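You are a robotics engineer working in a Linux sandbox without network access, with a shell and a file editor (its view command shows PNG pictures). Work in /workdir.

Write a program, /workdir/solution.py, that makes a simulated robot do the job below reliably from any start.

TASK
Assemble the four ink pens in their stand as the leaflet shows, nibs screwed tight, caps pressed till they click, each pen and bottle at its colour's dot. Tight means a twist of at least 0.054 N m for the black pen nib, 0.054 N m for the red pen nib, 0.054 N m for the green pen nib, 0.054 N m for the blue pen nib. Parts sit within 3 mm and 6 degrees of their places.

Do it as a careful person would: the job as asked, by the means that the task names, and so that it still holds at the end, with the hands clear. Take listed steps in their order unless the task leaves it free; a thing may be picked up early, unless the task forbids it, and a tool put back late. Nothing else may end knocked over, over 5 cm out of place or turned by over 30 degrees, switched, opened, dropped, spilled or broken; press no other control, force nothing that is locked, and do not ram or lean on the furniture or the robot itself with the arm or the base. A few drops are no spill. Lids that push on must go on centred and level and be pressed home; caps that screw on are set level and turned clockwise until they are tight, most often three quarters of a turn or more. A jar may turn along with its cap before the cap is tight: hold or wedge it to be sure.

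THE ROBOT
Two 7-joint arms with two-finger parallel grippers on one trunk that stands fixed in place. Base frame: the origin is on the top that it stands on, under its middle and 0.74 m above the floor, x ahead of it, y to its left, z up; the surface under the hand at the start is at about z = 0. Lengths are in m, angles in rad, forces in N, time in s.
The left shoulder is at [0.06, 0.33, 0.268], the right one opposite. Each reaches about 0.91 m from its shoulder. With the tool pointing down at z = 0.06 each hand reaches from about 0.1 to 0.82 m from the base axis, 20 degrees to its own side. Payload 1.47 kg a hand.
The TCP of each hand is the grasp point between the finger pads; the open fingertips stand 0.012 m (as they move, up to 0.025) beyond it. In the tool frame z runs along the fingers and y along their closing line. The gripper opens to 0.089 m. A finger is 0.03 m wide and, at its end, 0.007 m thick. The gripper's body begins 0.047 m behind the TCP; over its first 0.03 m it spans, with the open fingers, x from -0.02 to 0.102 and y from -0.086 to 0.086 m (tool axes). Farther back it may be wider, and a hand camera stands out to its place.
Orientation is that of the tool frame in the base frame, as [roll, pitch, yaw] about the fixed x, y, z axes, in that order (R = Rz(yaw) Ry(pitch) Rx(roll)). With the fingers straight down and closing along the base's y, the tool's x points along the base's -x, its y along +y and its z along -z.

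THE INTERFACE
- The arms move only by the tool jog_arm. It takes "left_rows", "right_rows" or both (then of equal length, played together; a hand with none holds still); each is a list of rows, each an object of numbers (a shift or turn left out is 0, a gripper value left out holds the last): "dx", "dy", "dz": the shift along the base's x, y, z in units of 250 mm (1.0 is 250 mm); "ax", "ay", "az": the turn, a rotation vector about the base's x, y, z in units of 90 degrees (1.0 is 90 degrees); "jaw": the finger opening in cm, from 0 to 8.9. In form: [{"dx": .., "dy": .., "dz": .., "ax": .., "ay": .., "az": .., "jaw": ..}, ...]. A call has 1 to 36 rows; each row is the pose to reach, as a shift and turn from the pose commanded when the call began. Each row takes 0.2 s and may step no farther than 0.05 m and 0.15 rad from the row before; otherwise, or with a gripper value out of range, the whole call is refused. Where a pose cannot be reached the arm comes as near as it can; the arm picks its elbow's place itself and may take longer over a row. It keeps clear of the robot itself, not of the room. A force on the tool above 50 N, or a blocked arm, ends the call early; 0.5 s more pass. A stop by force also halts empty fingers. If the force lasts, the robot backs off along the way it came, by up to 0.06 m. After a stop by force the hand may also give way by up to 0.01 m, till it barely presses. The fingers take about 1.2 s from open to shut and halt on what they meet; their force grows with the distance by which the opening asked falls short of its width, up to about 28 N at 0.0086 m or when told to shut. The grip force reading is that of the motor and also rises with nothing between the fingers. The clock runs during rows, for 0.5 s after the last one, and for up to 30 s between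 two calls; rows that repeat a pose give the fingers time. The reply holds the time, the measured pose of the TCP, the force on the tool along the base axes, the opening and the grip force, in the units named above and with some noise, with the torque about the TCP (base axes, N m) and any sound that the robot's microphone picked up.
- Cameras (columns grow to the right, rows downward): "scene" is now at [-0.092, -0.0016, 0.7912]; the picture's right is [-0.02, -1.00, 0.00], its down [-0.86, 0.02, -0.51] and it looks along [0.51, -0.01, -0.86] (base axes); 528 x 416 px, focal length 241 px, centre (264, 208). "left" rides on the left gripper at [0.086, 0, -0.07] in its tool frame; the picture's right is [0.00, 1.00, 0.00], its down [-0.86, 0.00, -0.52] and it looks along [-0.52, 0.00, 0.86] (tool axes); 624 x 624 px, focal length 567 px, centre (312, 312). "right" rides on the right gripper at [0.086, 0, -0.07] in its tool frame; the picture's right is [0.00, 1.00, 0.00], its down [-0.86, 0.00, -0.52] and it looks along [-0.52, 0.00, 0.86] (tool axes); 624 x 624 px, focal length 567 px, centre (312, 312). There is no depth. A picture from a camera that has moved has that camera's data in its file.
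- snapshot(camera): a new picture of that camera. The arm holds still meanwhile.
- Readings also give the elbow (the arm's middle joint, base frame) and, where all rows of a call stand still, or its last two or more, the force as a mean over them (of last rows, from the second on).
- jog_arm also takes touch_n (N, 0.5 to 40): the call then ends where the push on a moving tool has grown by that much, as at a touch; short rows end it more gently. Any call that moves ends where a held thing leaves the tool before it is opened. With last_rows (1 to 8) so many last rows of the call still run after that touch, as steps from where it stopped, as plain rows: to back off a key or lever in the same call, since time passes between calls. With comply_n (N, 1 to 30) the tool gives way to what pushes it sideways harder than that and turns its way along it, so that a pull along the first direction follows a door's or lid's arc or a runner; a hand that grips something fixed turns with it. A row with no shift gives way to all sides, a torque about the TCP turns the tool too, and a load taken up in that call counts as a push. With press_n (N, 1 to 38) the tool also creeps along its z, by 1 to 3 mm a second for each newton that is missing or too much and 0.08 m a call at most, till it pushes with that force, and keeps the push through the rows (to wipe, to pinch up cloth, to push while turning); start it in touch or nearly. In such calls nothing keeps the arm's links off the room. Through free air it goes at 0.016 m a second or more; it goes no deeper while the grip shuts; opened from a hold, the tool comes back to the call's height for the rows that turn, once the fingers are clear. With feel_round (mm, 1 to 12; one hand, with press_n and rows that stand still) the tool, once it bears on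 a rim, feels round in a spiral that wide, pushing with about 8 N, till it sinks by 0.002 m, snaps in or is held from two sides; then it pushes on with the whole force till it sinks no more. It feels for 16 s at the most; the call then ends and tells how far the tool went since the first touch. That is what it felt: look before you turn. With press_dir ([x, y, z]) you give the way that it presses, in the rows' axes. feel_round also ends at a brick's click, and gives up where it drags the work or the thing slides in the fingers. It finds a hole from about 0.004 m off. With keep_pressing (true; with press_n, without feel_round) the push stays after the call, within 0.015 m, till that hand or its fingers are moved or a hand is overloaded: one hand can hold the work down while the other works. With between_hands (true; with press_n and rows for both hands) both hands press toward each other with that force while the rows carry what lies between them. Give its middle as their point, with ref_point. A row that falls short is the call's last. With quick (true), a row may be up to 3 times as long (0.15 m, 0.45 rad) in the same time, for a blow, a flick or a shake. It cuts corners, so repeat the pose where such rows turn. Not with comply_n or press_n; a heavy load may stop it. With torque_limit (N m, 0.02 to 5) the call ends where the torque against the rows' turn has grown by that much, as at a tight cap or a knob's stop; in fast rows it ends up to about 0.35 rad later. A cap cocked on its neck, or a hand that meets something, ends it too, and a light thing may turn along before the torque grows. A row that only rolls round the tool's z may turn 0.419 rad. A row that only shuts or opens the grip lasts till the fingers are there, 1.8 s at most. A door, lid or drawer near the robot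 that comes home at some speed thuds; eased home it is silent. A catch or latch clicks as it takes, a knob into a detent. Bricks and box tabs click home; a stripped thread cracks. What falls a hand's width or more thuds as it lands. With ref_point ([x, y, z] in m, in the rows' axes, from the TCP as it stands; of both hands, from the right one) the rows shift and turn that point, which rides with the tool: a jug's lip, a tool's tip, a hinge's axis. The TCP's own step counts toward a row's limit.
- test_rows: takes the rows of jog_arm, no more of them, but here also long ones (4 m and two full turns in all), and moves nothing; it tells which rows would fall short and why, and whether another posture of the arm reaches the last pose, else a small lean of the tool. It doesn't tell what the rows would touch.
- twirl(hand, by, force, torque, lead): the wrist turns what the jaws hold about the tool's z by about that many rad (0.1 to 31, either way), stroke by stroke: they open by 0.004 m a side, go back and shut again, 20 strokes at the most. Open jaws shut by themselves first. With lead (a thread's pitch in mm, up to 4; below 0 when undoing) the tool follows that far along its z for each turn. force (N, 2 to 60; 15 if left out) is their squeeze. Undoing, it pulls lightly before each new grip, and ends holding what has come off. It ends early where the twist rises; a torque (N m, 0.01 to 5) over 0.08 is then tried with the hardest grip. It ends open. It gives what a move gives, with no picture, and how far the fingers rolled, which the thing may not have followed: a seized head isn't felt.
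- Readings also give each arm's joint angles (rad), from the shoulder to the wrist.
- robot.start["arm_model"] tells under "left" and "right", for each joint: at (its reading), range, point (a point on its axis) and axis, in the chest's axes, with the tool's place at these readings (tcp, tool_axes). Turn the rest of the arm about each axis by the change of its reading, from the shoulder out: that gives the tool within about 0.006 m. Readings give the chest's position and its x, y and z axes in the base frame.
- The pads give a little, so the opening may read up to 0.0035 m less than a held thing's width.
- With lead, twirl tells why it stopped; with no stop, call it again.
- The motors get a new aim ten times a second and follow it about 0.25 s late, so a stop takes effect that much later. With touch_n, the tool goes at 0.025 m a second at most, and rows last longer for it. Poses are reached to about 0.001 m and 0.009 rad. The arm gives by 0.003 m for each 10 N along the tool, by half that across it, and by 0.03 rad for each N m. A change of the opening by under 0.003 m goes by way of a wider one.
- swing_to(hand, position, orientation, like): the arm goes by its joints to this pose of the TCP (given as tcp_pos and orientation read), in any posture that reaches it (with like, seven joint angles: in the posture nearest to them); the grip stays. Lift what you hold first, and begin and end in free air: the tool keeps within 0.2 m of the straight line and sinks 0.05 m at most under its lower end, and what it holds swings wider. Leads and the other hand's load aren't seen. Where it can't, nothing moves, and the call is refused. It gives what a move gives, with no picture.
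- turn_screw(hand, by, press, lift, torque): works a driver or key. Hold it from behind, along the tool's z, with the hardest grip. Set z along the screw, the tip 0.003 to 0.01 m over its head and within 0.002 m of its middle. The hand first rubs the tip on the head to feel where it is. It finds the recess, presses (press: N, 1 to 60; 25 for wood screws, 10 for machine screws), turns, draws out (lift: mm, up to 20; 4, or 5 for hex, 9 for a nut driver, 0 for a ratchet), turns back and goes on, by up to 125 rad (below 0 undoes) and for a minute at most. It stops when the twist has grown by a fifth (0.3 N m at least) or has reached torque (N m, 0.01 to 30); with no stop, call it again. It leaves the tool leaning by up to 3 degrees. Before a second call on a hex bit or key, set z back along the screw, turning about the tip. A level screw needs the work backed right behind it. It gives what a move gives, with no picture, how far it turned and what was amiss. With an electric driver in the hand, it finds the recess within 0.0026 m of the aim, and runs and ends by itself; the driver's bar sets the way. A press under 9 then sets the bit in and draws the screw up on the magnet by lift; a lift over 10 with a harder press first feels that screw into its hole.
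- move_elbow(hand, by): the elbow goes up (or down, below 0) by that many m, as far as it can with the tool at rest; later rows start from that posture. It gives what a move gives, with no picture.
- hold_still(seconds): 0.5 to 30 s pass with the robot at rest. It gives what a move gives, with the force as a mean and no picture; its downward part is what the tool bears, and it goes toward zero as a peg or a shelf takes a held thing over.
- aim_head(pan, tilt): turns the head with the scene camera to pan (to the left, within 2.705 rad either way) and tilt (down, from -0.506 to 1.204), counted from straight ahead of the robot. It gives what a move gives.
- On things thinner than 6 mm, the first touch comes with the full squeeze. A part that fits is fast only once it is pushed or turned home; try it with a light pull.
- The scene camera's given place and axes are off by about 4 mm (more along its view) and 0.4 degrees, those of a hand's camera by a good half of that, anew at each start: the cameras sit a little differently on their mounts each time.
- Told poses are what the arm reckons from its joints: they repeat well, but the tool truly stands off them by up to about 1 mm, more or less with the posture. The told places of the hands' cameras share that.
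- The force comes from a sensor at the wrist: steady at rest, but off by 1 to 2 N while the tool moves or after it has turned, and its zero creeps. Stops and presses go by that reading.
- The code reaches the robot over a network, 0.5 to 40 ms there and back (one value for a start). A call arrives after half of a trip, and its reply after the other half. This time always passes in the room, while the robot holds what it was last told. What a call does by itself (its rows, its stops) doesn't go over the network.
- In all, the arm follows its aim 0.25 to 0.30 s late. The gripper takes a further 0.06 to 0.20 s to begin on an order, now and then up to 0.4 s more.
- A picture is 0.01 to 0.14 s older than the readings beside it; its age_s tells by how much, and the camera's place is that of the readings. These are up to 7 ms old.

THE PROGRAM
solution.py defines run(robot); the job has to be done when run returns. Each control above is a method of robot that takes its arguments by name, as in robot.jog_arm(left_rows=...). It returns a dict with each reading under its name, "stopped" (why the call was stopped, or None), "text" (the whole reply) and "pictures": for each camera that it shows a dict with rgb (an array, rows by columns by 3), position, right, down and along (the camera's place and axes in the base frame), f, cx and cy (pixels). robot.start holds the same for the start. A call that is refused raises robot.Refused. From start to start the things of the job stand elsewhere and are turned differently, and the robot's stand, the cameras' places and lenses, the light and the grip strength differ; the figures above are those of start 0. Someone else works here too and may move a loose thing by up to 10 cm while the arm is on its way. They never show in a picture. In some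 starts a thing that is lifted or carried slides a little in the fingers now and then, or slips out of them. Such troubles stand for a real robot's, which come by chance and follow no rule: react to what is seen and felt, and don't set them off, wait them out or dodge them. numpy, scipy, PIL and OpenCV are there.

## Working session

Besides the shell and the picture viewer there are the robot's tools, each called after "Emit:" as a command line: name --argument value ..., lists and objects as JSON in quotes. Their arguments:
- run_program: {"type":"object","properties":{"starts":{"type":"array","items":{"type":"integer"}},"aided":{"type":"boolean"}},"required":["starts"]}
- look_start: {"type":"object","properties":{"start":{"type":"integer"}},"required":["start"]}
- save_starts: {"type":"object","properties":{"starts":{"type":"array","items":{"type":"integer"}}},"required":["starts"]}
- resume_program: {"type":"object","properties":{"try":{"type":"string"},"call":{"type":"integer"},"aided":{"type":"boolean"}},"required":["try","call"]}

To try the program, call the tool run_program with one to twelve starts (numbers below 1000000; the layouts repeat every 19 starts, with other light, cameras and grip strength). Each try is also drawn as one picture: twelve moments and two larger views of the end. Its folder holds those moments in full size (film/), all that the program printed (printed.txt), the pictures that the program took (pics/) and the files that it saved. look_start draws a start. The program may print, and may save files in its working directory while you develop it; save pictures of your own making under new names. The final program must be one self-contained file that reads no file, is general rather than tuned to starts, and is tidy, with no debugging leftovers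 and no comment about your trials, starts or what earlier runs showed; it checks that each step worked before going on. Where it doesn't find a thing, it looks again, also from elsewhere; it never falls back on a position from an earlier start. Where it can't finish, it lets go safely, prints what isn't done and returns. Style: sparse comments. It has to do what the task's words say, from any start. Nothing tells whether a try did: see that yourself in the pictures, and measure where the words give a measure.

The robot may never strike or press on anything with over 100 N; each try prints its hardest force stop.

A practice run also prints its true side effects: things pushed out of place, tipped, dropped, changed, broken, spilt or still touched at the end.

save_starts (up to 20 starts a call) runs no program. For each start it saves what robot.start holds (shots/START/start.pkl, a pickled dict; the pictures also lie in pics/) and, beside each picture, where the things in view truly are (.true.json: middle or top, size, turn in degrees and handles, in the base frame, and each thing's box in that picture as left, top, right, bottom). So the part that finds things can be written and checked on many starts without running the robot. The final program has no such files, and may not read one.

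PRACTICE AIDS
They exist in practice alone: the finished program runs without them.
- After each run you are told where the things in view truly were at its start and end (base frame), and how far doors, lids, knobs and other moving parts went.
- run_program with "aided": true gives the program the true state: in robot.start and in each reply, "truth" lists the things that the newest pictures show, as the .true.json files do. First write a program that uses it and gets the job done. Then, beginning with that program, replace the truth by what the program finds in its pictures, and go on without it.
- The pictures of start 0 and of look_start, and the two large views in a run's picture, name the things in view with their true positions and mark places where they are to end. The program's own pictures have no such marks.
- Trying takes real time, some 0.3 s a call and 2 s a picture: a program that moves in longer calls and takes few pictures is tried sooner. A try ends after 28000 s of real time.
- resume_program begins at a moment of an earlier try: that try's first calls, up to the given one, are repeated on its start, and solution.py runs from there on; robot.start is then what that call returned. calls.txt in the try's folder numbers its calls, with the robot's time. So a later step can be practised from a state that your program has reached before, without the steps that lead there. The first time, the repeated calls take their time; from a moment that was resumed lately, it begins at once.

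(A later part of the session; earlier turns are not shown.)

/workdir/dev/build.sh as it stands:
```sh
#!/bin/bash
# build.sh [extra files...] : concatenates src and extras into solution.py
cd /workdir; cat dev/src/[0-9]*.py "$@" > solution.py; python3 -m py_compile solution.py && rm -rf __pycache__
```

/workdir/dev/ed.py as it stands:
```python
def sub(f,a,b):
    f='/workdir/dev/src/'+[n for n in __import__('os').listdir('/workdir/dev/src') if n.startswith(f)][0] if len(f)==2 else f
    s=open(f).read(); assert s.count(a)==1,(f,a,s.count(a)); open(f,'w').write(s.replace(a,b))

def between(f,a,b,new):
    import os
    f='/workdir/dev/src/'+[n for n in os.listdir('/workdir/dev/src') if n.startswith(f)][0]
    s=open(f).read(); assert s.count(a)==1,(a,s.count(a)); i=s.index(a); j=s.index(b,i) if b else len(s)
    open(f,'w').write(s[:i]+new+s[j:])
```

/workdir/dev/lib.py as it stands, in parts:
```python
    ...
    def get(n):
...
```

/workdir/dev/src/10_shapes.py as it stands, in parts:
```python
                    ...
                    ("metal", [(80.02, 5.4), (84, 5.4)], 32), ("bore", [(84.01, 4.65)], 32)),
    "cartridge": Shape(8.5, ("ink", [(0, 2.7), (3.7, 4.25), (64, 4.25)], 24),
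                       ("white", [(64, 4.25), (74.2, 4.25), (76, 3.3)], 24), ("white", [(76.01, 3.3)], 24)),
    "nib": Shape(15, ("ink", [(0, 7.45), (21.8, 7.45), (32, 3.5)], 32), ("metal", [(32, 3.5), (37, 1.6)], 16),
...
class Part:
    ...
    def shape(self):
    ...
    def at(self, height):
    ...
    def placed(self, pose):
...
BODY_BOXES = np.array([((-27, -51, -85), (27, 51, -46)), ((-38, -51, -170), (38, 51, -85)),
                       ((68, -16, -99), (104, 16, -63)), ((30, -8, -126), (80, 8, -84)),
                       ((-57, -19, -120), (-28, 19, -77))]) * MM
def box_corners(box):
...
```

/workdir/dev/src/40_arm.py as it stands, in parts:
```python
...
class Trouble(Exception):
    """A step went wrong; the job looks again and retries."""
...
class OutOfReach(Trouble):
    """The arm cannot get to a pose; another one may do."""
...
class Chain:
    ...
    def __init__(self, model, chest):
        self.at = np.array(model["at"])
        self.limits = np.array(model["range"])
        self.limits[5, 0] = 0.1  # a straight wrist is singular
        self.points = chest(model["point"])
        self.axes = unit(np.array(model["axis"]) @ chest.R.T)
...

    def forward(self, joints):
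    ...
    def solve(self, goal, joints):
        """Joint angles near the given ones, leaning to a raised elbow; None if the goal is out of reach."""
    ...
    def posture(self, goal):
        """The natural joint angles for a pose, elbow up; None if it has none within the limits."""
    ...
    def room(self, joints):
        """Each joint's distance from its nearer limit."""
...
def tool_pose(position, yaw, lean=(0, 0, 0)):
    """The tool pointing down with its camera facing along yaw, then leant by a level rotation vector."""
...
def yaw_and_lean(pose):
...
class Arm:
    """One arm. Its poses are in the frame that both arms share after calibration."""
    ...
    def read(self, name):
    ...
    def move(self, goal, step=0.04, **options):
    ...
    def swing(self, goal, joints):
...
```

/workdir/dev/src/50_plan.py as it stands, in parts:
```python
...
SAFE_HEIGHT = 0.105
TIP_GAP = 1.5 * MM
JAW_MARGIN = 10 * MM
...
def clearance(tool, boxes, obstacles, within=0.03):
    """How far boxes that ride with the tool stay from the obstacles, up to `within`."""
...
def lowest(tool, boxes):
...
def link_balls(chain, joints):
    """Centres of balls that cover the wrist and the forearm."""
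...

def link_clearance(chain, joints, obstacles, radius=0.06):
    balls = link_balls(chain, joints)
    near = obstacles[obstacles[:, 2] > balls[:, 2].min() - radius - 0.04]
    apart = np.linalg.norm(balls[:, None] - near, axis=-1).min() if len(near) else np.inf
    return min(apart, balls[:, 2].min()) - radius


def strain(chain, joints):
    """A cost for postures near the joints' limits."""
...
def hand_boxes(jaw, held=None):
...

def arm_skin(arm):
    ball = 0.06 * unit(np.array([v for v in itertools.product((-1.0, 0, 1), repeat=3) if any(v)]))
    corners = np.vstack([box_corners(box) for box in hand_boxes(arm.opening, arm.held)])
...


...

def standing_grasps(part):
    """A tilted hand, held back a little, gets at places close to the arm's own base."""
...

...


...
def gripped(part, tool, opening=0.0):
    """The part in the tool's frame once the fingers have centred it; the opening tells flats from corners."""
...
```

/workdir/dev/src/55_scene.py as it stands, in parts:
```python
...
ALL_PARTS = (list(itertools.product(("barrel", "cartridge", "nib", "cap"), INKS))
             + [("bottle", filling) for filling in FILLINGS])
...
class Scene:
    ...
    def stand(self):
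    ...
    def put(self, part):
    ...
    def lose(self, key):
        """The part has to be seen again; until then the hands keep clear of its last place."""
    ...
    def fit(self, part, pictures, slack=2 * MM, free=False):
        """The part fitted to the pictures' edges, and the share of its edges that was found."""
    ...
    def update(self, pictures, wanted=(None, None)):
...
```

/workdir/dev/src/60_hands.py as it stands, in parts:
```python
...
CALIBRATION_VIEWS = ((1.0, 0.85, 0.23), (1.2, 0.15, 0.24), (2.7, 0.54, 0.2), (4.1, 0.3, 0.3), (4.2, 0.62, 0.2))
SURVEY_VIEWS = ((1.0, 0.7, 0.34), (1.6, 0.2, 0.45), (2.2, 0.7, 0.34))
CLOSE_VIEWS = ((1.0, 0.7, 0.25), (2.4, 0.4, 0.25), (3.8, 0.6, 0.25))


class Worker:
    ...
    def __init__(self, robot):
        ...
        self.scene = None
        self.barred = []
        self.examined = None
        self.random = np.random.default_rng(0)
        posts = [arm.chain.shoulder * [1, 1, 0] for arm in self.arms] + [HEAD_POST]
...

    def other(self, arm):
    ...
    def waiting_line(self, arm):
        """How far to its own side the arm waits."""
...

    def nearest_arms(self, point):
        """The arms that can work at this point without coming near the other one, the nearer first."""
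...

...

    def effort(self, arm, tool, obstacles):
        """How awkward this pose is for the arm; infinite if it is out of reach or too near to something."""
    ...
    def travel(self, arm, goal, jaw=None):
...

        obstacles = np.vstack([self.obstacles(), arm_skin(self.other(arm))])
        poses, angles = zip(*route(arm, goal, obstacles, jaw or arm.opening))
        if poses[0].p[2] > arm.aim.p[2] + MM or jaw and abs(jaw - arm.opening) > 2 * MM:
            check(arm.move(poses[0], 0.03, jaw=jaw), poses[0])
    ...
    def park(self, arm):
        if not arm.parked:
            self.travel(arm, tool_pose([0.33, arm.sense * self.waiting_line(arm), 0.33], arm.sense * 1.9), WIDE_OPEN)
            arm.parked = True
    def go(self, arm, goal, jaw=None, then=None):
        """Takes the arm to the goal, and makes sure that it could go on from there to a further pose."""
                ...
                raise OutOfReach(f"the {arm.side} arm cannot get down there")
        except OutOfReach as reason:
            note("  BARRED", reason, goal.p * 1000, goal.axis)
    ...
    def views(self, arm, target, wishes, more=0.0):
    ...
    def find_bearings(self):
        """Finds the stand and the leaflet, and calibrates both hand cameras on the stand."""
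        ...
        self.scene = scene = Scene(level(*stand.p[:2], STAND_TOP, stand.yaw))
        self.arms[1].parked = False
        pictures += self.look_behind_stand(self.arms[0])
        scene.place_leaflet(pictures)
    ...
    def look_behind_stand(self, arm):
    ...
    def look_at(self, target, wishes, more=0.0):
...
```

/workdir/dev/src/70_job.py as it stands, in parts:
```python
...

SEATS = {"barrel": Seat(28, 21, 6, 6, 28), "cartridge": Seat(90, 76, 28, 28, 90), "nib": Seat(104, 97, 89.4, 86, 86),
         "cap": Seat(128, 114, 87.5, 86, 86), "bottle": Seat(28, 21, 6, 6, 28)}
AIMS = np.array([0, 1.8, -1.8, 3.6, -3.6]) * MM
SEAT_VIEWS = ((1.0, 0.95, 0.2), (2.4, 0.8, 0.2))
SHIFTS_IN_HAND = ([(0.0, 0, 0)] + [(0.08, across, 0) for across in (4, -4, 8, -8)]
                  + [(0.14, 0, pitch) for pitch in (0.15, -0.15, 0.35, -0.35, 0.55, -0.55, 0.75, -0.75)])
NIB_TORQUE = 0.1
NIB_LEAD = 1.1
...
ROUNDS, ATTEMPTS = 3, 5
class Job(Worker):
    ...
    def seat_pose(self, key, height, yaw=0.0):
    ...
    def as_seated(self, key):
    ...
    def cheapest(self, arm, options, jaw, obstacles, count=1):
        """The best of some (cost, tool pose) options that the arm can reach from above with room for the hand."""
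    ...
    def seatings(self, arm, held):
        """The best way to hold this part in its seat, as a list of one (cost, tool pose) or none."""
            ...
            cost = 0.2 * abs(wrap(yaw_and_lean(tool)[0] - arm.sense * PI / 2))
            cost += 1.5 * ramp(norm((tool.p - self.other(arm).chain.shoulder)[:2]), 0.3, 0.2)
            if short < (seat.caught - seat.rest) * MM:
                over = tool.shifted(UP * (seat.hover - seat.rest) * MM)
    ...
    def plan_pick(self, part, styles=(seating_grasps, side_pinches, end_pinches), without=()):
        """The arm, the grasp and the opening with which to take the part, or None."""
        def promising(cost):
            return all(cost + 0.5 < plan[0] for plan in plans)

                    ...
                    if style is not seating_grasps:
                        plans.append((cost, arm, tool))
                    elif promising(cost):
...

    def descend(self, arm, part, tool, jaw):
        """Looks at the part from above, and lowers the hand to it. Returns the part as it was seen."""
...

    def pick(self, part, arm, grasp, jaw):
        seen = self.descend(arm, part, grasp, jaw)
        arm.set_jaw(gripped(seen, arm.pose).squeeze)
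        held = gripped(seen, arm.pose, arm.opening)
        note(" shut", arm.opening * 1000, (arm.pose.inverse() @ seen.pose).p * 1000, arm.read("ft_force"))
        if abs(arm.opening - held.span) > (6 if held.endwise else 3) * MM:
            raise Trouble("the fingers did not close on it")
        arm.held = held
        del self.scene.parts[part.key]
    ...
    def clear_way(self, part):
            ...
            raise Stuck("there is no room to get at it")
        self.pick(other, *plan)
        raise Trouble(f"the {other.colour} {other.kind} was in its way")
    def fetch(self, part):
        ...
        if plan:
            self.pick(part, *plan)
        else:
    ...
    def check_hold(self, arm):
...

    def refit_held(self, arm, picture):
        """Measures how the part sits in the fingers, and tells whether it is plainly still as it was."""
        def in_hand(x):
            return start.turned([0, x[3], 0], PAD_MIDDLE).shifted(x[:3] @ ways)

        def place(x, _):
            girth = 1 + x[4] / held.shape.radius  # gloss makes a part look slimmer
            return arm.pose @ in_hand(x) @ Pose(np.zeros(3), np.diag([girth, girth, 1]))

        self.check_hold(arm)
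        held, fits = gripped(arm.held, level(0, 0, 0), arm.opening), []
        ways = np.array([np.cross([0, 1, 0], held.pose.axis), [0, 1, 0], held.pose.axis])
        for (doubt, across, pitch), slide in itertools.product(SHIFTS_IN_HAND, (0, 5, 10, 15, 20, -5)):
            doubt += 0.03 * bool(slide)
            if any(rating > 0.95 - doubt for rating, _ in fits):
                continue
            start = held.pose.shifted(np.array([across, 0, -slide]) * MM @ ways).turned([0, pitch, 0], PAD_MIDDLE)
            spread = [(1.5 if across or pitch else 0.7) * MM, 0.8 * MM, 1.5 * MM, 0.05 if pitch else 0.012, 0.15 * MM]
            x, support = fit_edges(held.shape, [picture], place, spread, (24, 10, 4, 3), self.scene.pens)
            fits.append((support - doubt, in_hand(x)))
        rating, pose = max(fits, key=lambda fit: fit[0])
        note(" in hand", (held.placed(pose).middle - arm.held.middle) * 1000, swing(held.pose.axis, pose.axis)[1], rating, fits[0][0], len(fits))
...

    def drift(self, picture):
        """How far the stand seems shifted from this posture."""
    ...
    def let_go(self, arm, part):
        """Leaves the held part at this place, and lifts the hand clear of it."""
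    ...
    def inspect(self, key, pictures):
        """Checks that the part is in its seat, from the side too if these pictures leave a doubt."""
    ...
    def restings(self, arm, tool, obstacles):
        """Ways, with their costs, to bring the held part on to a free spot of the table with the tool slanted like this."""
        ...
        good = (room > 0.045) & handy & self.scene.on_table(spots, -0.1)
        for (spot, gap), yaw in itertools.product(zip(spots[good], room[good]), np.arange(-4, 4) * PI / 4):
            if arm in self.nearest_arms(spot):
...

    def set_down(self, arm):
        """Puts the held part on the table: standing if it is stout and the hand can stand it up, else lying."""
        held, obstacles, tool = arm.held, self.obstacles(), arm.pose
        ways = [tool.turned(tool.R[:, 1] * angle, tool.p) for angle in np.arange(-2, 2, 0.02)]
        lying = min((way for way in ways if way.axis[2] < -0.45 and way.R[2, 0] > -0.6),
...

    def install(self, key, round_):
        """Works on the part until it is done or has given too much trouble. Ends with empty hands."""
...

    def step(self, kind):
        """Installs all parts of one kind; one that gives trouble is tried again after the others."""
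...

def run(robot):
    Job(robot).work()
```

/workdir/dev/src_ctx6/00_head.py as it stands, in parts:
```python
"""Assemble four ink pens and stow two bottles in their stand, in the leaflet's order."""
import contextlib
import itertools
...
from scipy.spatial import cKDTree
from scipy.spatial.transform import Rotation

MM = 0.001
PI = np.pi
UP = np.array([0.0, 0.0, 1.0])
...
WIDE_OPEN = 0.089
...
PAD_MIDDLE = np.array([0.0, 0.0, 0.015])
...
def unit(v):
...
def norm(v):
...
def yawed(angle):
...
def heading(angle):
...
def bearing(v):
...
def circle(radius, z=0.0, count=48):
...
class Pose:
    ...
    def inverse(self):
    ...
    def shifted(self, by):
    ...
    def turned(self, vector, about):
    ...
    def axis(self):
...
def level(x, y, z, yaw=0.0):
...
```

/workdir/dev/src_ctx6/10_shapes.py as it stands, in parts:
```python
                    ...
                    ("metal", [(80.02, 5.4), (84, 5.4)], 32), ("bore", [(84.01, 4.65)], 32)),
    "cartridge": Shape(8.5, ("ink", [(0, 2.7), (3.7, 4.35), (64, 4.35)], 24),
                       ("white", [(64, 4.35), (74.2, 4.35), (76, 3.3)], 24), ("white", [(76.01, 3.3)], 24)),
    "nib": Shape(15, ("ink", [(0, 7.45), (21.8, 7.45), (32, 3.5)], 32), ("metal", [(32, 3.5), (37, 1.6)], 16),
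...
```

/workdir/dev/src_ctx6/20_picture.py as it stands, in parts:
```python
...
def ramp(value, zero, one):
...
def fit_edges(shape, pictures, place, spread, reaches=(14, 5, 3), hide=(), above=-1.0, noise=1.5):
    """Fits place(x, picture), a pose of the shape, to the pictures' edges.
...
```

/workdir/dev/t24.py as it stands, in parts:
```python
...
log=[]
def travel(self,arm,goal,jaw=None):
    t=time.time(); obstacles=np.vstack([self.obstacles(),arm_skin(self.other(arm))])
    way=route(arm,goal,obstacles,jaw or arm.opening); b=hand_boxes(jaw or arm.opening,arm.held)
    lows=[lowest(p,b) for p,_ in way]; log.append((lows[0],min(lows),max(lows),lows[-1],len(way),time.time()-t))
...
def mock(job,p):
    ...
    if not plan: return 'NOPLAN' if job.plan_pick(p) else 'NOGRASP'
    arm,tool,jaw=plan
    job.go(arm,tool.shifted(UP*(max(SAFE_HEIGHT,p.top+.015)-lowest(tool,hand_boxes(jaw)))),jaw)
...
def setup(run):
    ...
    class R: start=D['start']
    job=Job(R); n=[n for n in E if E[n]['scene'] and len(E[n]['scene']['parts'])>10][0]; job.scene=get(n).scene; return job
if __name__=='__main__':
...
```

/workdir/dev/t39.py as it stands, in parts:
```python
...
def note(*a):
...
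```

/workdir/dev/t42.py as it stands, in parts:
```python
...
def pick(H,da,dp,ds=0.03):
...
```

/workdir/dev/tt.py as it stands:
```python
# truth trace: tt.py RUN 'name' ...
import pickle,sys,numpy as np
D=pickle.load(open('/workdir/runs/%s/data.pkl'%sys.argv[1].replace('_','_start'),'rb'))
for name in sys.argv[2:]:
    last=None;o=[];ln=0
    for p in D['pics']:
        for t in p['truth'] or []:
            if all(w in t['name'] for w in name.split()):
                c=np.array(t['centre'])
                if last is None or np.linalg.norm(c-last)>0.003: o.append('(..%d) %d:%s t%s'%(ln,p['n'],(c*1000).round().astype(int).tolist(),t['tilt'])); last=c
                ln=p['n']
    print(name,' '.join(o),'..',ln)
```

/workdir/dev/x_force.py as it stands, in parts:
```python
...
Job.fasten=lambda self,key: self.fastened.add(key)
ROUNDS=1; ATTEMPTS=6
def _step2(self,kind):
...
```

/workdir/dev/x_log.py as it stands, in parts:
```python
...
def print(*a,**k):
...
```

```bash
cd /workdir/dev && python3 - <<'E'
from ed import *
sub('10','''(3.7, 4.25), (64, 4.25)], 24),
                       ("white", [(64, 4.25), (74.2, 4.25)''','''(3.7, 4.35), (64, 4.35)], 24),
                       ("white", [(64, 4.35), (74.2, 4.35)''')
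between('70','SHIFTS_IN_HAND = ','NIB_TORQUE','''SLIDES = np.array([0, 5, 10, 15, 20, -5]) * MM
''')
sub('70','''SEAT_VIEWS = ((1.0, 0.95, 0.2), (2.4, 0.8, 0.2))
''','''SEAT_VIEWS = ((1.0, 0.95, 0.2), (2.4, 0.8, 0.2))
''')
between('70','    def refit_held(','    def drift(','''    def refit_held(self, arm, picture):
        """Measures how the part sits in the fingers, and tells whether it is plainly still as it was."""
        def in_hand(x):
            return held.pose.shifted(-slide * ways[2]).turned([0, x[3], 0], PAD_MIDDLE).shifted(x[:3] @ ways)

        self.check_hold(arm)
        held, fits = gripped(arm.held, level(0, 0, 0), arm.opening), []
        ways = np.array([np.cross([0, 1, 0], held.pose.axis), [0, 1, 0], held.pose.axis])
        for slide in SLIDES:
            x, support = fit_edges(held.shape, [picture], lambda x, _: arm.pose @ in_hand(x),
                                   [0.7 * MM, 0.8 * MM, 1.5 * MM, 0.012], (24, 10, 4, 3), self.scene.pens)
            fits.append((support - 0.03 * bool(slide), in_hand(x)))
        rating, pose = max(fits, key=lambda fit: fit[0])
        note(" in hand", (held.placed(pose).middle - arm.held.middle) * 1000, swing(held.pose.axis, pose.axis)[1], rating, fits[0][0], len(fits))
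        if rating < max(0.4, 0.56 - 0.2 * self.boldness):
            self.barred.append((arm, arm.aim))
            return False
        arm.held = held.placed(pose)
        return norm(pose.p - held.pose.p) < 3 * MM

''')
sub('40','''        self.limits[5, 0] = 0.1  # a straight wrist is singular
''','''        self.limits[[3, 5], 0] = 0.45, 0.1  # a straight elbow or wrist is singular
''')
between('50','def arm_skin(arm):','def standing_grasps','''def outposts(chain, joints):
    """Centres of balls that cover what stands out farthest from the arm: also its elbow and its camera."""
    tool, points, axes = chain.forward(joints)
    return np.vstack([link_balls(chain, joints), points[3] + np.outer([-0.09, 0.09], axes[3]),
                      tool([[0, 0, -0.02], [0.05, 0, -0.08]])])


def arm_skin(chain, joints):
    """Points round an arm that the other arm keeps away from."""
    tool, points, _ = chain.forward(joints)
    ball = 0.06 * unit(np.array([v for v in itertools.product((-1.0, 0, 1), repeat=3) if any(v)]))
    corners = np.vstack([box_corners(box) for box in hand_boxes(WIDE_OPEN)])
    upper_arm = np.linspace(chain.shoulder - 0.03 * UP, points[3], 12)
    return np.vstack([(link_balls(chain, joints)[:, None] + ball).reshape(-1, 3),
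                      (upper_arm[:, None] + circle(0.115, 0, 24)).reshape(-1, 3),
                      (tool(corners)[:, None] + 0.3 * ball[::2]).reshape(-1, 3)])


def route(arm, goal, obstacles, wall_gap, jaw):
    """Poses and joint angles along a swing above all loose things, from over the hand to over the goal."""
    def clear(pose, joints):
        return (lowest(pose, boxes) > SAFE_HEIGHT - 8 * MM and clearance(pose, boxes, obstacles) > margin
                and link_clearance(chain, joints, obstacles) > margin - 0.01 and wall_gap(chain, joints) > margin)

    chain, boxes = arm.chain, hand_boxes(jaw, arm.held)
    for margin, height in itertools.product((0.015, 0.005), np.arange(SAFE_HEIGHT, 0.4, 0.015)):
        first, last = (pose.shifted(UP * max(0, height - lowest(pose, boxes))) for pose in (arm.aim, goal))
        begin, end = chain.solve(first, arm.joints), chain.posture(last)
        if end is None:
            continue
        if begin is None:
            first, begin = arm.aim, arm.joints
        count = int(max(norm(last.p - first.p) / 0.02, norm(end - begin) / 0.1)) + 2
        angles = np.linspace(begin, end, count)
        way = list(zip([first] + [chain.forward(joints)[0] for joints in angles[1:-1]] + [last], angles))
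        if all(clear(*stop) for stop in way[:0:-1]):
            return way
    raise OutOfReach(f"the {arm.side} arm has no clear way")


''')
sub('60','''CLOSE_VIEWS = ((1.0, 0.7, 0.25), (2.4, 0.4, 0.25), (3.8, 0.6, 0.25))
''','''CLOSE_VIEWS = ((1.0, 0.7, 0.25), (2.4, 0.4, 0.25), (3.8, 0.6, 0.25))
WALL_BEHIND_STAND, WALL_RIGHT_OF_STAND = 0.51, 0.72
''')
sub('60','''        self.barred = []
''','''        self.barred = []
        self.keep_out = {arm: arm_skin(self.other(arm).chain, self.other(arm).joints)[:0] for arm in self.arms}
''')
sub('60','''        self.keep_out = {arm: arm_skin(self.other(arm).chain, self.other(arm).joints)[:0] for arm in self.arms}
''','''        self.waiting_skins = {arm: self.waiting_skin(arm) for arm in self.arms}
''')
sub('60','''    def nearest_arms(self, point):''','''    def waiting_pose(self, arm):
        return tool_pose([0.33, arm.sense * self.waiting_line(arm), 0.33], arm.sense * 1.9)

    def waiting_skin(self, arm):
        return arm_skin(arm.chain, arm.chain.posture(self.waiting_pose(arm)))

    def nearest_arms(self, point):''')
between('60','    def effort(self','    def travel(','''    def wall_gap(self, chain, joints):
        """How far the arm stays from the walls of the corner that the table stands in."""
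        if not self.scene:
            return np.inf
        x, y, _ = self.scene.stand.inverse()(outposts(chain, joints)).T
        return min(WALL_BEHIND_STAND - x.max(), WALL_RIGHT_OF_STAND + y.min()) - LINK_RADIUS

    def effort(self, arm, tool, obstacles):
        """How awkward this pose is for the arm; infinite if it is out of reach or too near to something."""
        if any(arm is which and norm((tool.p - pose.p)[:2]) < 3 * MM and norm(tool.R - pose.R) < 0.2
               for which, pose in self.barred):
            return np.inf
        joints, neighbour = arm.chain.posture(tool), self.waiting_skins[self.other(arm)]
        if joints is None:
            return np.inf
        gap = min(link_clearance(arm.chain, joints, np.vstack([obstacles, neighbour])),
                  clearance(tool, BODY_BOXES, neighbour, 0.04), self.wall_gap(arm.chain, joints) - 0.01)
        return strain(arm.chain, joints) + float(ramp(gap, 0.04, 0.01)) if gap > 0.01 else np.inf

''')
sub('60','''        obstacles = np.vstack([self.obstacles(), arm_skin(self.other(arm))])
        poses, angles = zip(*route(arm, goal, obstacles, jaw or arm.opening))
''','''        obstacles = np.vstack([self.obstacles(), arm_skin(self.other(arm).chain, self.other(arm).joints)])
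        poses, angles = zip(*route(arm, goal, obstacles, self.wall_gap, jaw or arm.opening))
''')
sub('60','''tool_pose([0.33, arm.sense * self.waiting_line(arm), 0.33], arm.sense * 1.9), WIDE_OPEN)''','''self.waiting_pose(arm), WIDE_OPEN)''')
sub('60','''        except OutOfReach as reason:''','''        except Trouble as reason:''')
sub('60','''        self.arms[1].parked = False
''','''        self.waiting_skins = {arm: self.waiting_skin(arm) for arm in self.arms}
        self.arms[1].parked = False
''')
sub('50','''def link_clearance(chain, joints, obstacles, radius=0.06):''','''def link_clearance(chain, joints, obstacles):''')
sub('50','''balls[:, 2].min() - radius - 0.04]''','''balls[:, 2].min() - LINK_RADIUS - 0.04]''')
sub('50','''    apart = np.linalg.norm(balls[:, None] - near, axis=-1).min() if len(near) else np.inf
    return min(apart, balls[:, 2].min()) - radius''','''    return cdist(balls, near).min(initial=balls[:, 2].min()) - LINK_RADIUS''')
sub('50','''    ball = 0.06 * unit(''','''    ball = LINK_RADIUS * unit(''')
sub('50','''TIP_GAP = ''','''LINK_RADIUS = 0.06
TIP_GAP = ''')
sub('00','''from scipy.spatial.transform''','''from scipy.spatial.distance import cdist
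from scipy.spatial.transform''')
sub('00','import contextlib','import collections\nimport contextlib')
sub('70','''            cost += 1.5 * ramp(norm((tool.p - self.other(arm).chain.shoulder)[:2]), 0.3, 0.2)
''','')
sub('70','''        if abs(arm.opening - held.span) > (6 if held.endwise else 3) * MM:
            raise Trouble("the fingers did not close on it")
''','''        least, most = (-6 * MM, 6 * MM) if held.endwise else (-3 * MM, 2 * held.shape.radius - held.span + 1.2 * MM)
        if not least < arm.opening - held.span < most:
            raise Trouble("the fingers did not close on it alone")
''')
# plans carry their cost
sub('70','''        """The arm, the grasp and the opening with which to take the part, or None."""''','''        """The best plan for taking the part up, or None."""''')
sub('70','''cost + 0.5 < plan[0] for plan''','''cost + 0.5 < plan.cost for plan''')
between('70','''                        plans.append((cost, arm, tool))''','''    def descend(''','''                        plans.append(Plan(cost, arm, tool, jaw))
                    elif promising(cost):
                        endings = self.seatings(arm, gripped(part, tool))
                        plans += [Plan(cost + more, arm, tool, jaw) for more, _ in endings]
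            if plans:
                note(" plans", style.__name__, *[(c, a.side, yaw_and_lean(t)[0], norm(yaw_and_lean(t)[1])) for c, a, t, _ in sorted(plans, key=lambda p: p[0])[:2]], jaw)
                return min(plans, key=lambda plan: plan.cost)
        return None

''')
sub('70','''SEATS = {"barrel"''','''Plan = collections.namedtuple("Plan", "cost arm grasp jaw")
SEATS = {"barrel"''')
sub('70','''    def pick(self, part, arm, grasp, jaw):
        seen = self.descend(arm, part, grasp, jaw)
''','''    def pick(self, part, plan):
        arm, seen = plan.arm, self.descend(plan.arm, part, plan.grasp, plan.jaw)
''')
sub('70','self.pick(other, *plan)','self.pick(other, plan)')
sub('70','self.pick(part, *plan)','self.pick(part, plan)')
between('70','''        for (spot, gap), yaw in itertools''','''    def set_down(''','''        seat = self.seat_pose(part.key, 0).p
        for (spot, gap), yaw in itertools.product(zip(spots[good], room[good]), np.arange(-4, 4) * PI / 4):
            if arm in self.nearest_arms(spot):
                outward = (yawed(yaw) @ part.pose.axis) @ heading(bearing(spot - arm.chain.shoulder))
                cost = 3 * (norm(spot - under) + norm(spot - seat)) + 0.1 * abs(yaw) - 0.3 * outward - 5 * min(gap, 0.09)
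                yield cost, tool.shifted(spot - under).turned(UP * yaw, spot)

''')
between('70','''        held, obstacles, tool = arm.held, self.obstacles(), arm.pose
''','''    def install(''','''        def whole_cost(option):
            plan = self.plan_pick(held.placed(option[1] @ held.pose), [seating_grasps])
            return option[0] + (plan.cost if plan else 100)

        held, obstacles, now = arm.held, self.obstacles(), arm.pose
        ways = [now.turned(now.R[:, 1] * angle, now.p) for angle in np.arange(-2, 2, 0.02)]
        lying = min((way for way in ways if way.axis[2] < -0.45 and way.R[2, 0] > -0.6),
                    key=lambda way: abs((way @ held.pose).axis[2]) + 0.01 * way.axis[2], default=now)
        stands = (now @ held.pose).axis[2] > 0.98 and held.kind != "cartridge"
        for slanted in [now, lying] if stands else [lying]:
            options = self.cheapest(arm, self.restings(arm, slanted, obstacles), held.span + JAW_MARGIN, obstacles, 32)
            if options:
                break
        else:
            raise Trouble("there is no free spot to set it down on")
        _, tool = min(options[::4], key=whole_cost)
        self.go(arm, tool.shifted(UP * SAFE_HEIGHT), then=tool)
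        arm.move(tool, 4 * MM, touch_n=4)
        note(" set down", held.placed(arm.pose @ held.pose))
        self.let_go(arm, held.placed(arm.pose @ held.pose))

''')
between('70','''    def step(self, kind):''','''def run(robot):''','''    def audit(self):
        """Looks whether the uppermost part in each hole is still in place. What is not has to be put in again."""
        scene = self.scene
        pictures = self.look_at(scene.stand([0, 0, 0.05]), STAND_VIEWS)
        for colour in scene.places:
            for key in [(kind, colour) for kind in reversed(SEATS) if (kind, colour) in scene.seated]:
                try:
                    self.inspect(key, pictures)
                    break
                except Trouble as trouble:
                    print(f"{colour} {key[0]}: {trouble}")
                    note("TROUBLE", key, "AUDIT", trouble)
                    scene.seated.remove(key)
                    scene.lose(key)

    def missing(self):
        return [key for key in ALL_PARTS if not self.scene or key not in self.scene.seated]

    def assemble(self):
        """Installs the parts kind by kind. One that gives trouble is tried again after the others of its kind."""
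        rounds = collections.Counter()
        while keys := [key for key in self.missing() if key[0] == self.missing()[0][0] and rounds[key] < ROUNDS]:
            for key in sorted(keys, key=lambda key: -self.scene.places[key[1]]):
                self.install(key, rounds[key])
            rounds.update(keys)
            self.audit()

    def work(self):
        try:
            self.find_bearings()
            self.assemble()
            for arm in self.arms:
                self.park(arm)
        except Trouble as trouble:
            print(trouble)
        missing = ", ".join(f"{colour} {kind}" for kind, colour in self.missing())
        print(f"Not done: {missing}" if missing else "The pens are assembled and the bottles are in place.")


''')
sub('70','''SEAT_VIEWS = ((1.0, 0.95, 0.2), (2.4, 0.8, 0.2))
''','''SEAT_VIEWS = ((1.0, 0.95, 0.2), (2.4, 0.8, 0.2))
STAND_VIEWS = ((0.7, 0.85, 0.3), (1.3, 0.7, 0.3))
''')
s=open('x_force.py').read()
s=s[:s.index('ROUNDS=1')]+'''ROUNDS=2; ATTEMPTS=5
def _assemble2(self):
    rounds=collections.Counter(); dead=set()
    while True:
        m=[k for k in self.missing() if k[1] not in dead]; keys=[k for k in m if k[0]==m[0][0]]
        if not keys: return
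        for key in sorted(keys,key=lambda k:-self.scene.places[k[1]]):
            self.install(key,rounds[key]); rounds[key]+=1
            if key not in self.scene.seated and rounds[key]>=ROUNDS: note('FAILED',key); dead.add(key[1])
        self.audit()
Job.assemble=_assemble2
'''
open('x_force.py','w').write(s)
s=open('t24.py').read()
s=s.replace("arm_skin(self.other(arm))","arm_skin(self.other(arm).chain,self.other(arm).joints)").replace("route(arm,goal,obstacles,","route(arm,goal,obstacles,self.wall_gap,").replace("arm,tool,jaw=plan","_,arm,tool,jaw=plan").replace("job.scene=get(n).scene; return job","job.scene=get(n).scene; job.waiting_skins={a:job.waiting_skin(a) for a in job.arms}; return job")
open('t24.py','w').write(s)
E
./build.sh
export OMP_NUM_THREADS=1; cat > mock.sh <<'E'
#!/bin/bash
cd /workdir/dev; export OMP_NUM_THREADS=1
(python3 t24.py 025_start0 023_start1 021_start2 021_start3 025_start4 021_start5 021_start6 021_start7 025_start8 021_start9 > /tmp/m1 2>&1 & python3 t24.py 025_start10 025_start11 023_start12 021_start13 025_start14 021_start15 025_start16 025_start17 025_start18 >/tmp/m2 2>&1; wait)
cat /tmp/m1 /tmp/m2 | sed -E 's/ 1[0-9]*-[0-9]* n[0-9]*//g; s/(bar|car|nib|cap|bot) //g; s/0\././g; s/;//g; s/\.0//g; s/..._start//' | cut -c1-300
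E
chmod +x mock.sh; time ./mock.sh
```

```text
0 l l l.3 l.3 l.2 l.2 l l r r r r.3 NOPLAN r r r r l maxT .1
1 l l l l l l l l r r r.2 r.5 r.3 r r r r l maxT .1
2 l l l.2 l.2 l.3 l.2 l l r r r r.5 r.2 r r r r l maxT .1
3 l l l.3 l l l l l r r r.2 r.5 r.5 r r r r l maxT .1
4 l.3 l l.5 l.2 l.3 l.5 l l.2 r r.3 r.5 r.5 r.5 r.3 r.3 r r l 390-404 n13 maxT .1
5 l l l.3 l.2 l l.2 l l r r r r1 r.3 r r r r.3 l maxT .1
6 l l l.2 l l l l l r r.3 r.3 r.2 r.9 r.3 r r1 r l maxT .1
7 l l l l l l l l r r r r r.5 r r r1 r l maxT .1
8 l l l.3 l l.3 l.3 l l r1 r.3 r.3 r.5 r.3 r r r r l maxT .1
9 l l l.3 l.2 B l l l l r r r.9 r.3 r.2 r r r r r maxT .2
10 l l l.2 l.3 l l.3 l l NOPLAN r r.2 r.5 r.9 NOPLAN r r r l maxT .1
11 l l l.3 l.2 B l l l l r r r NOPLAN r r r r r r maxT .1
12 l l l l l l l l r r r r.3 r.3 r r r r r maxT .1
13 l l l l l l l l r r r.2 NOPLAN r.3 r r1 r r l maxT .1
14 l l l l l l l l r r r1.4 99-135 n29 r.5 r.3 r r r r r maxT .1
15 l l l.2 l.3 l l.2 l l r1 r r.2 r.3 r.5 r.2 r r r l maxT .1
16 l l l.5 l.2 l.3 l.5 l l r r r.2 r.5 r.8 r.3 r r r l maxT .1
17 l l l l l l l l r1 r r r.5 r.3 r r r r l maxT .1
18 l l l l.3 l r l l.3 r r r r r r r r r r maxT .1
real	0m50.414s
user	1m31.957s
sys	0m0.456s
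```

```bash
cd /workdir/dev && python3 - <<'E'
from ed import *
sub('60','''        return strain(arm.chain, joints) + float(ramp(gap, 0.04, 0.01)) if gap > 0.01 else np.inf
''','''        trespass = 2 * ramp(norm((tool.p - self.other(arm).chain.shoulder)[:2]), 0.28, 0.18)
        return strain(arm.chain, joints) + float(ramp(gap, 0.04, 0.01) + trespass) if gap > 0.01 else np.inf
''')
E
cat > t43.py <<'E'
# mock: number of views available
from t24 import *
Arm.look=lambda s: s.pose
for run in sys.argv[1:]:
    job=setup(run); S=job.scene; o=[]
    for arm in job.arms:
        o+=[arm.side[0],len(job.look_behind_stand(arm)),len(job.views(arm,S.stand([-0.01,0,0]),CALIBRATION_VIEWS)),len(job.views(arm,S.stand([0.02,0.32*arm.sense,0]),SURVEY_VIEWS))]
    o.append('| audit')
    for kind in SEATS:
        for k in ALL_PARTS:
            if k[0]==kind: S.put(job.as_seated(k)); S.seated.add(k)
        o.append('%d:'%len(job.look_at(S.stand([0,0,.05]),STAND_VIEWS))+''.join(str(len(job.look_at(S.parts[k].at(S.parts[k].shape.length),SEAT_VIEWS))) for k in ALL_PARTS if k[0]==kind))
    print(run[9:],*o,'B',len(job.barred))
E
python3 t24.py 025_start4 025_start18 025_start11| sed -E 's/ 1[0-9]*-[0-9]* n[0-9]*//g'; python3 t43.py 025_start0 023_start1 021_start2 025_start4 021_start7 021_start9 025_start10 025_start11 025_start16 025_start17 025_start18; grep -E "^ +(29[0-9]|3[0-9][0-9]|4[0-7][0-9]|8[3-9][0-9]) " ../runs/025_start0/log.txt | grep -E "black-cart|sepia|TROUBLE" | tr -s ' ' | cut -c1-150 | head -30; python3 tt.py 025_0 'black cartridge' sepia
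```

```text
025_start4 bar l0.3; bar l0.0; bar l0.5; bar l0.2; car l0.3; car l0.5; car l0.0; car l0.2; nib r0.0; nib r0.3; nib r0.5; nib r0.5; cap r0.5; cap r0.3; cap r0.3; cap r0.0; bot r0.0; bot r0.5 maxT 0.1
025_start18 bar l0.0; bar l0.0; bar l0.0; bar l0.3; car l0.0; car r0.0; car l0.0; car l0.3; nib r0.0; nib r0.0; nib r0.0; nib r0.0; cap r0.0; cap r0.0; cap r0.0; cap r0.0; bot r0.0; bot r0.0 maxT 0.1
025_start11 bar l0.0; bar l0.0; bar l0.3; bar l0.2 B; car l0.0; car l0.0; car l0.0; car l0.0; nib r0.0; nib r0.0; nib r0.0; nib NOPLAN; cap r0.0; cap r0.0; cap r0.0; cap r0.0; bot r0.0; bot r0.0 maxT 0.2
0 l 2 5 3 r 2 5 3 | audit 2:2222 2:2222 2:2222 2:2222 2:22 B 0
1 l 2 5 3 r 2 5 3 | audit 2:2222 2:2222 2:2222 2:2222 2:22 B 0
2 l 2 5 3 r 2 5 3 | audit 2:2222 2:2222 2:2222 2:2222 2:22 B 0
4 l 2 5 3 r 2 5 3 | audit 2:2222 2:2222 2:2222 2:2222 2:22 B 0
7 l 2 5 3 r 2 5 3 | audit 2:2222 2:2222 2:2222 2:2222 2:22 B 0
9 l 2 5 3 r 2 5 3 | audit 2:2222 2:2222 2:2222 2:2222 2:22 B 0
10 l 2 5 3 r 2 5 3 | audit 2:2222 2:2222 2:2222 2:2222 2:22 B 0
11 l 2 5 3 r 2 5 3 | audit 2:2222 2:2222 2:2222 2:2222 2:22 B 0
16 l 2 5 3 r 2 5 3 | audit 2:2222 2:2222 2:2222 2:2222 2:22 B 0
17 l 2 5 3 r 2 5 3 | audit 2:2222 2:2222 2:2222 2:2222 2:22 B 0
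18 l 2 4 3 r 2 5 3 | audit 2:2222 2:2222 2:2222 2:2222 2:22 B 0
 293 437.8 confirm black-cartridge@[266. 289.5 43.9] t0 [0.48 0.02 0.01] 0.291 0.624 0.719
 299 451.1 TROUBLE (cartridge black) the left arm was stopped: forced
 314 469.2 spotted sepia-bottle@[ 354.9 -152.4 32. ] t0 (0.632 0.850) 0.882
 326 487.5 spotted black-cartridge@[295.1 143.7 55.9] t19 (0.497 0.762) 0.632
 344 511.4 spotted sepia-bottle@[ 354.9 -150.1 32.2] t0 (0.594 0.838) 0.879
 344 511.4 spotted black-cartridge@[301.8 136.6 59.3] t18 (0.524 0.489) 0.735
 362 533.7 spotted black-cartridge@[214.7 38. 4.3] t90 (0.427 0.491) 0.550
 369 544.0 spotted black-cartridge@[337.1 183.9 32.3] t90 (0.564 0.648) 0.683
 369 544.0 ADVANCE (cartridge black) black-cartridge@[337.1 183.9 32.3] t90 0
 369 544.0 FETCH black-cartridge@[337.1 183.9 32.3] t90 true [-41.07 -31.89 11.66] 0 103.000 38.455
 373 551.8 confirm black-cartridge@[337.1 183.9 32.3] t90 [-1.19 1.9 0. ] -0.099 1.000 0.072
 373 551.8 TROUBLE (cartridge black) it is no longer where it was
 387 568.2 spotted sepia-bottle@[ 354.7 -151.8 32. ] t0 (0.621 0.869) 0.822
 387 568.2 spotted black-cartridge@[296.6 152.4 43.8] t2 (0.448 1.523) 0.752
 399 585.3 spotted black-cartridge@[297. 152.3 43.8] t3 (0.597 1.472) 0.736
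 411 603.8 spotted black-cartridge@[296. 152.1 43.6] t1 (0.313 1.628) 0.785
 423 616.8 spotted sepia-bottle@[ 354.2 -150.2 32.1] t0 (0.730 2.773) 0.922
 429 627.4 spotted black-cartridge@[309.2 183. 32.3] t90 (0.389 0.738) 0.808
 454 660.5 spotted sepia-bottle@[ 355.3 -149.7 32. ] t0 (0.638 1.935) 0.839
 460 669.4 spotted sepia-bottle@[ 356.1 -150.2 31.7] t0 (0.660 1.016) 0.755
 472 687.7 TROUBLE (cartridge black) it is nowhere in sight
 830 1222.8 FORCED (bottle sepia) [306.38 155.55 144.26]
 830 1222.8 TROUBLE (bottle sepia) the right arm was stopped: forced
 833 1226.9 ADVANCE (bottle sepia) None 0
 833 1226.9 seated? sepia-bottle@[306.4 155.6 38. ] t0 [0. 0. 0.] [ 0. 0. 1000.] 0.000 0.000 0
 839 1236.4 seated? sepia-bottle@[306.4 155.6 38. ] t0 [0.26 1.19 1.45] [ 7.01 33.33 999.42] -0.068 0.221 2
 845 1242.6 spotted black-cartridge@[174.2 200. 4.3] t90 (0.715 3.000) 0.884
 851 1250.6 spotted black-cartridge@[174.8 199.7 1.9] t89 (0.613 3.000) 0.782
 857 1261.4 spotted black-cartridge@[173.7 199.8 4.3] t90 (0.726 3.000) 0.954
 863 1268.5 spotted black-cartridge@[173.4 200.6 4.4] t90 (0.628 2.000) 0.861
black cartridge (..0) 4:[266, 290, 44] t0 (..293) 304:[296, 152, 44] t0 (..822) 837:[174, 200, 4] t90 .. 934
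sepia (..0) 4:[355, -149, 32] t0 (..822) 837:[294, 126, 45] t90 .. 934
```

```bash
cd /workdir/dev && ./build.sh dev/x_log.py
```

```text
(no output)
```

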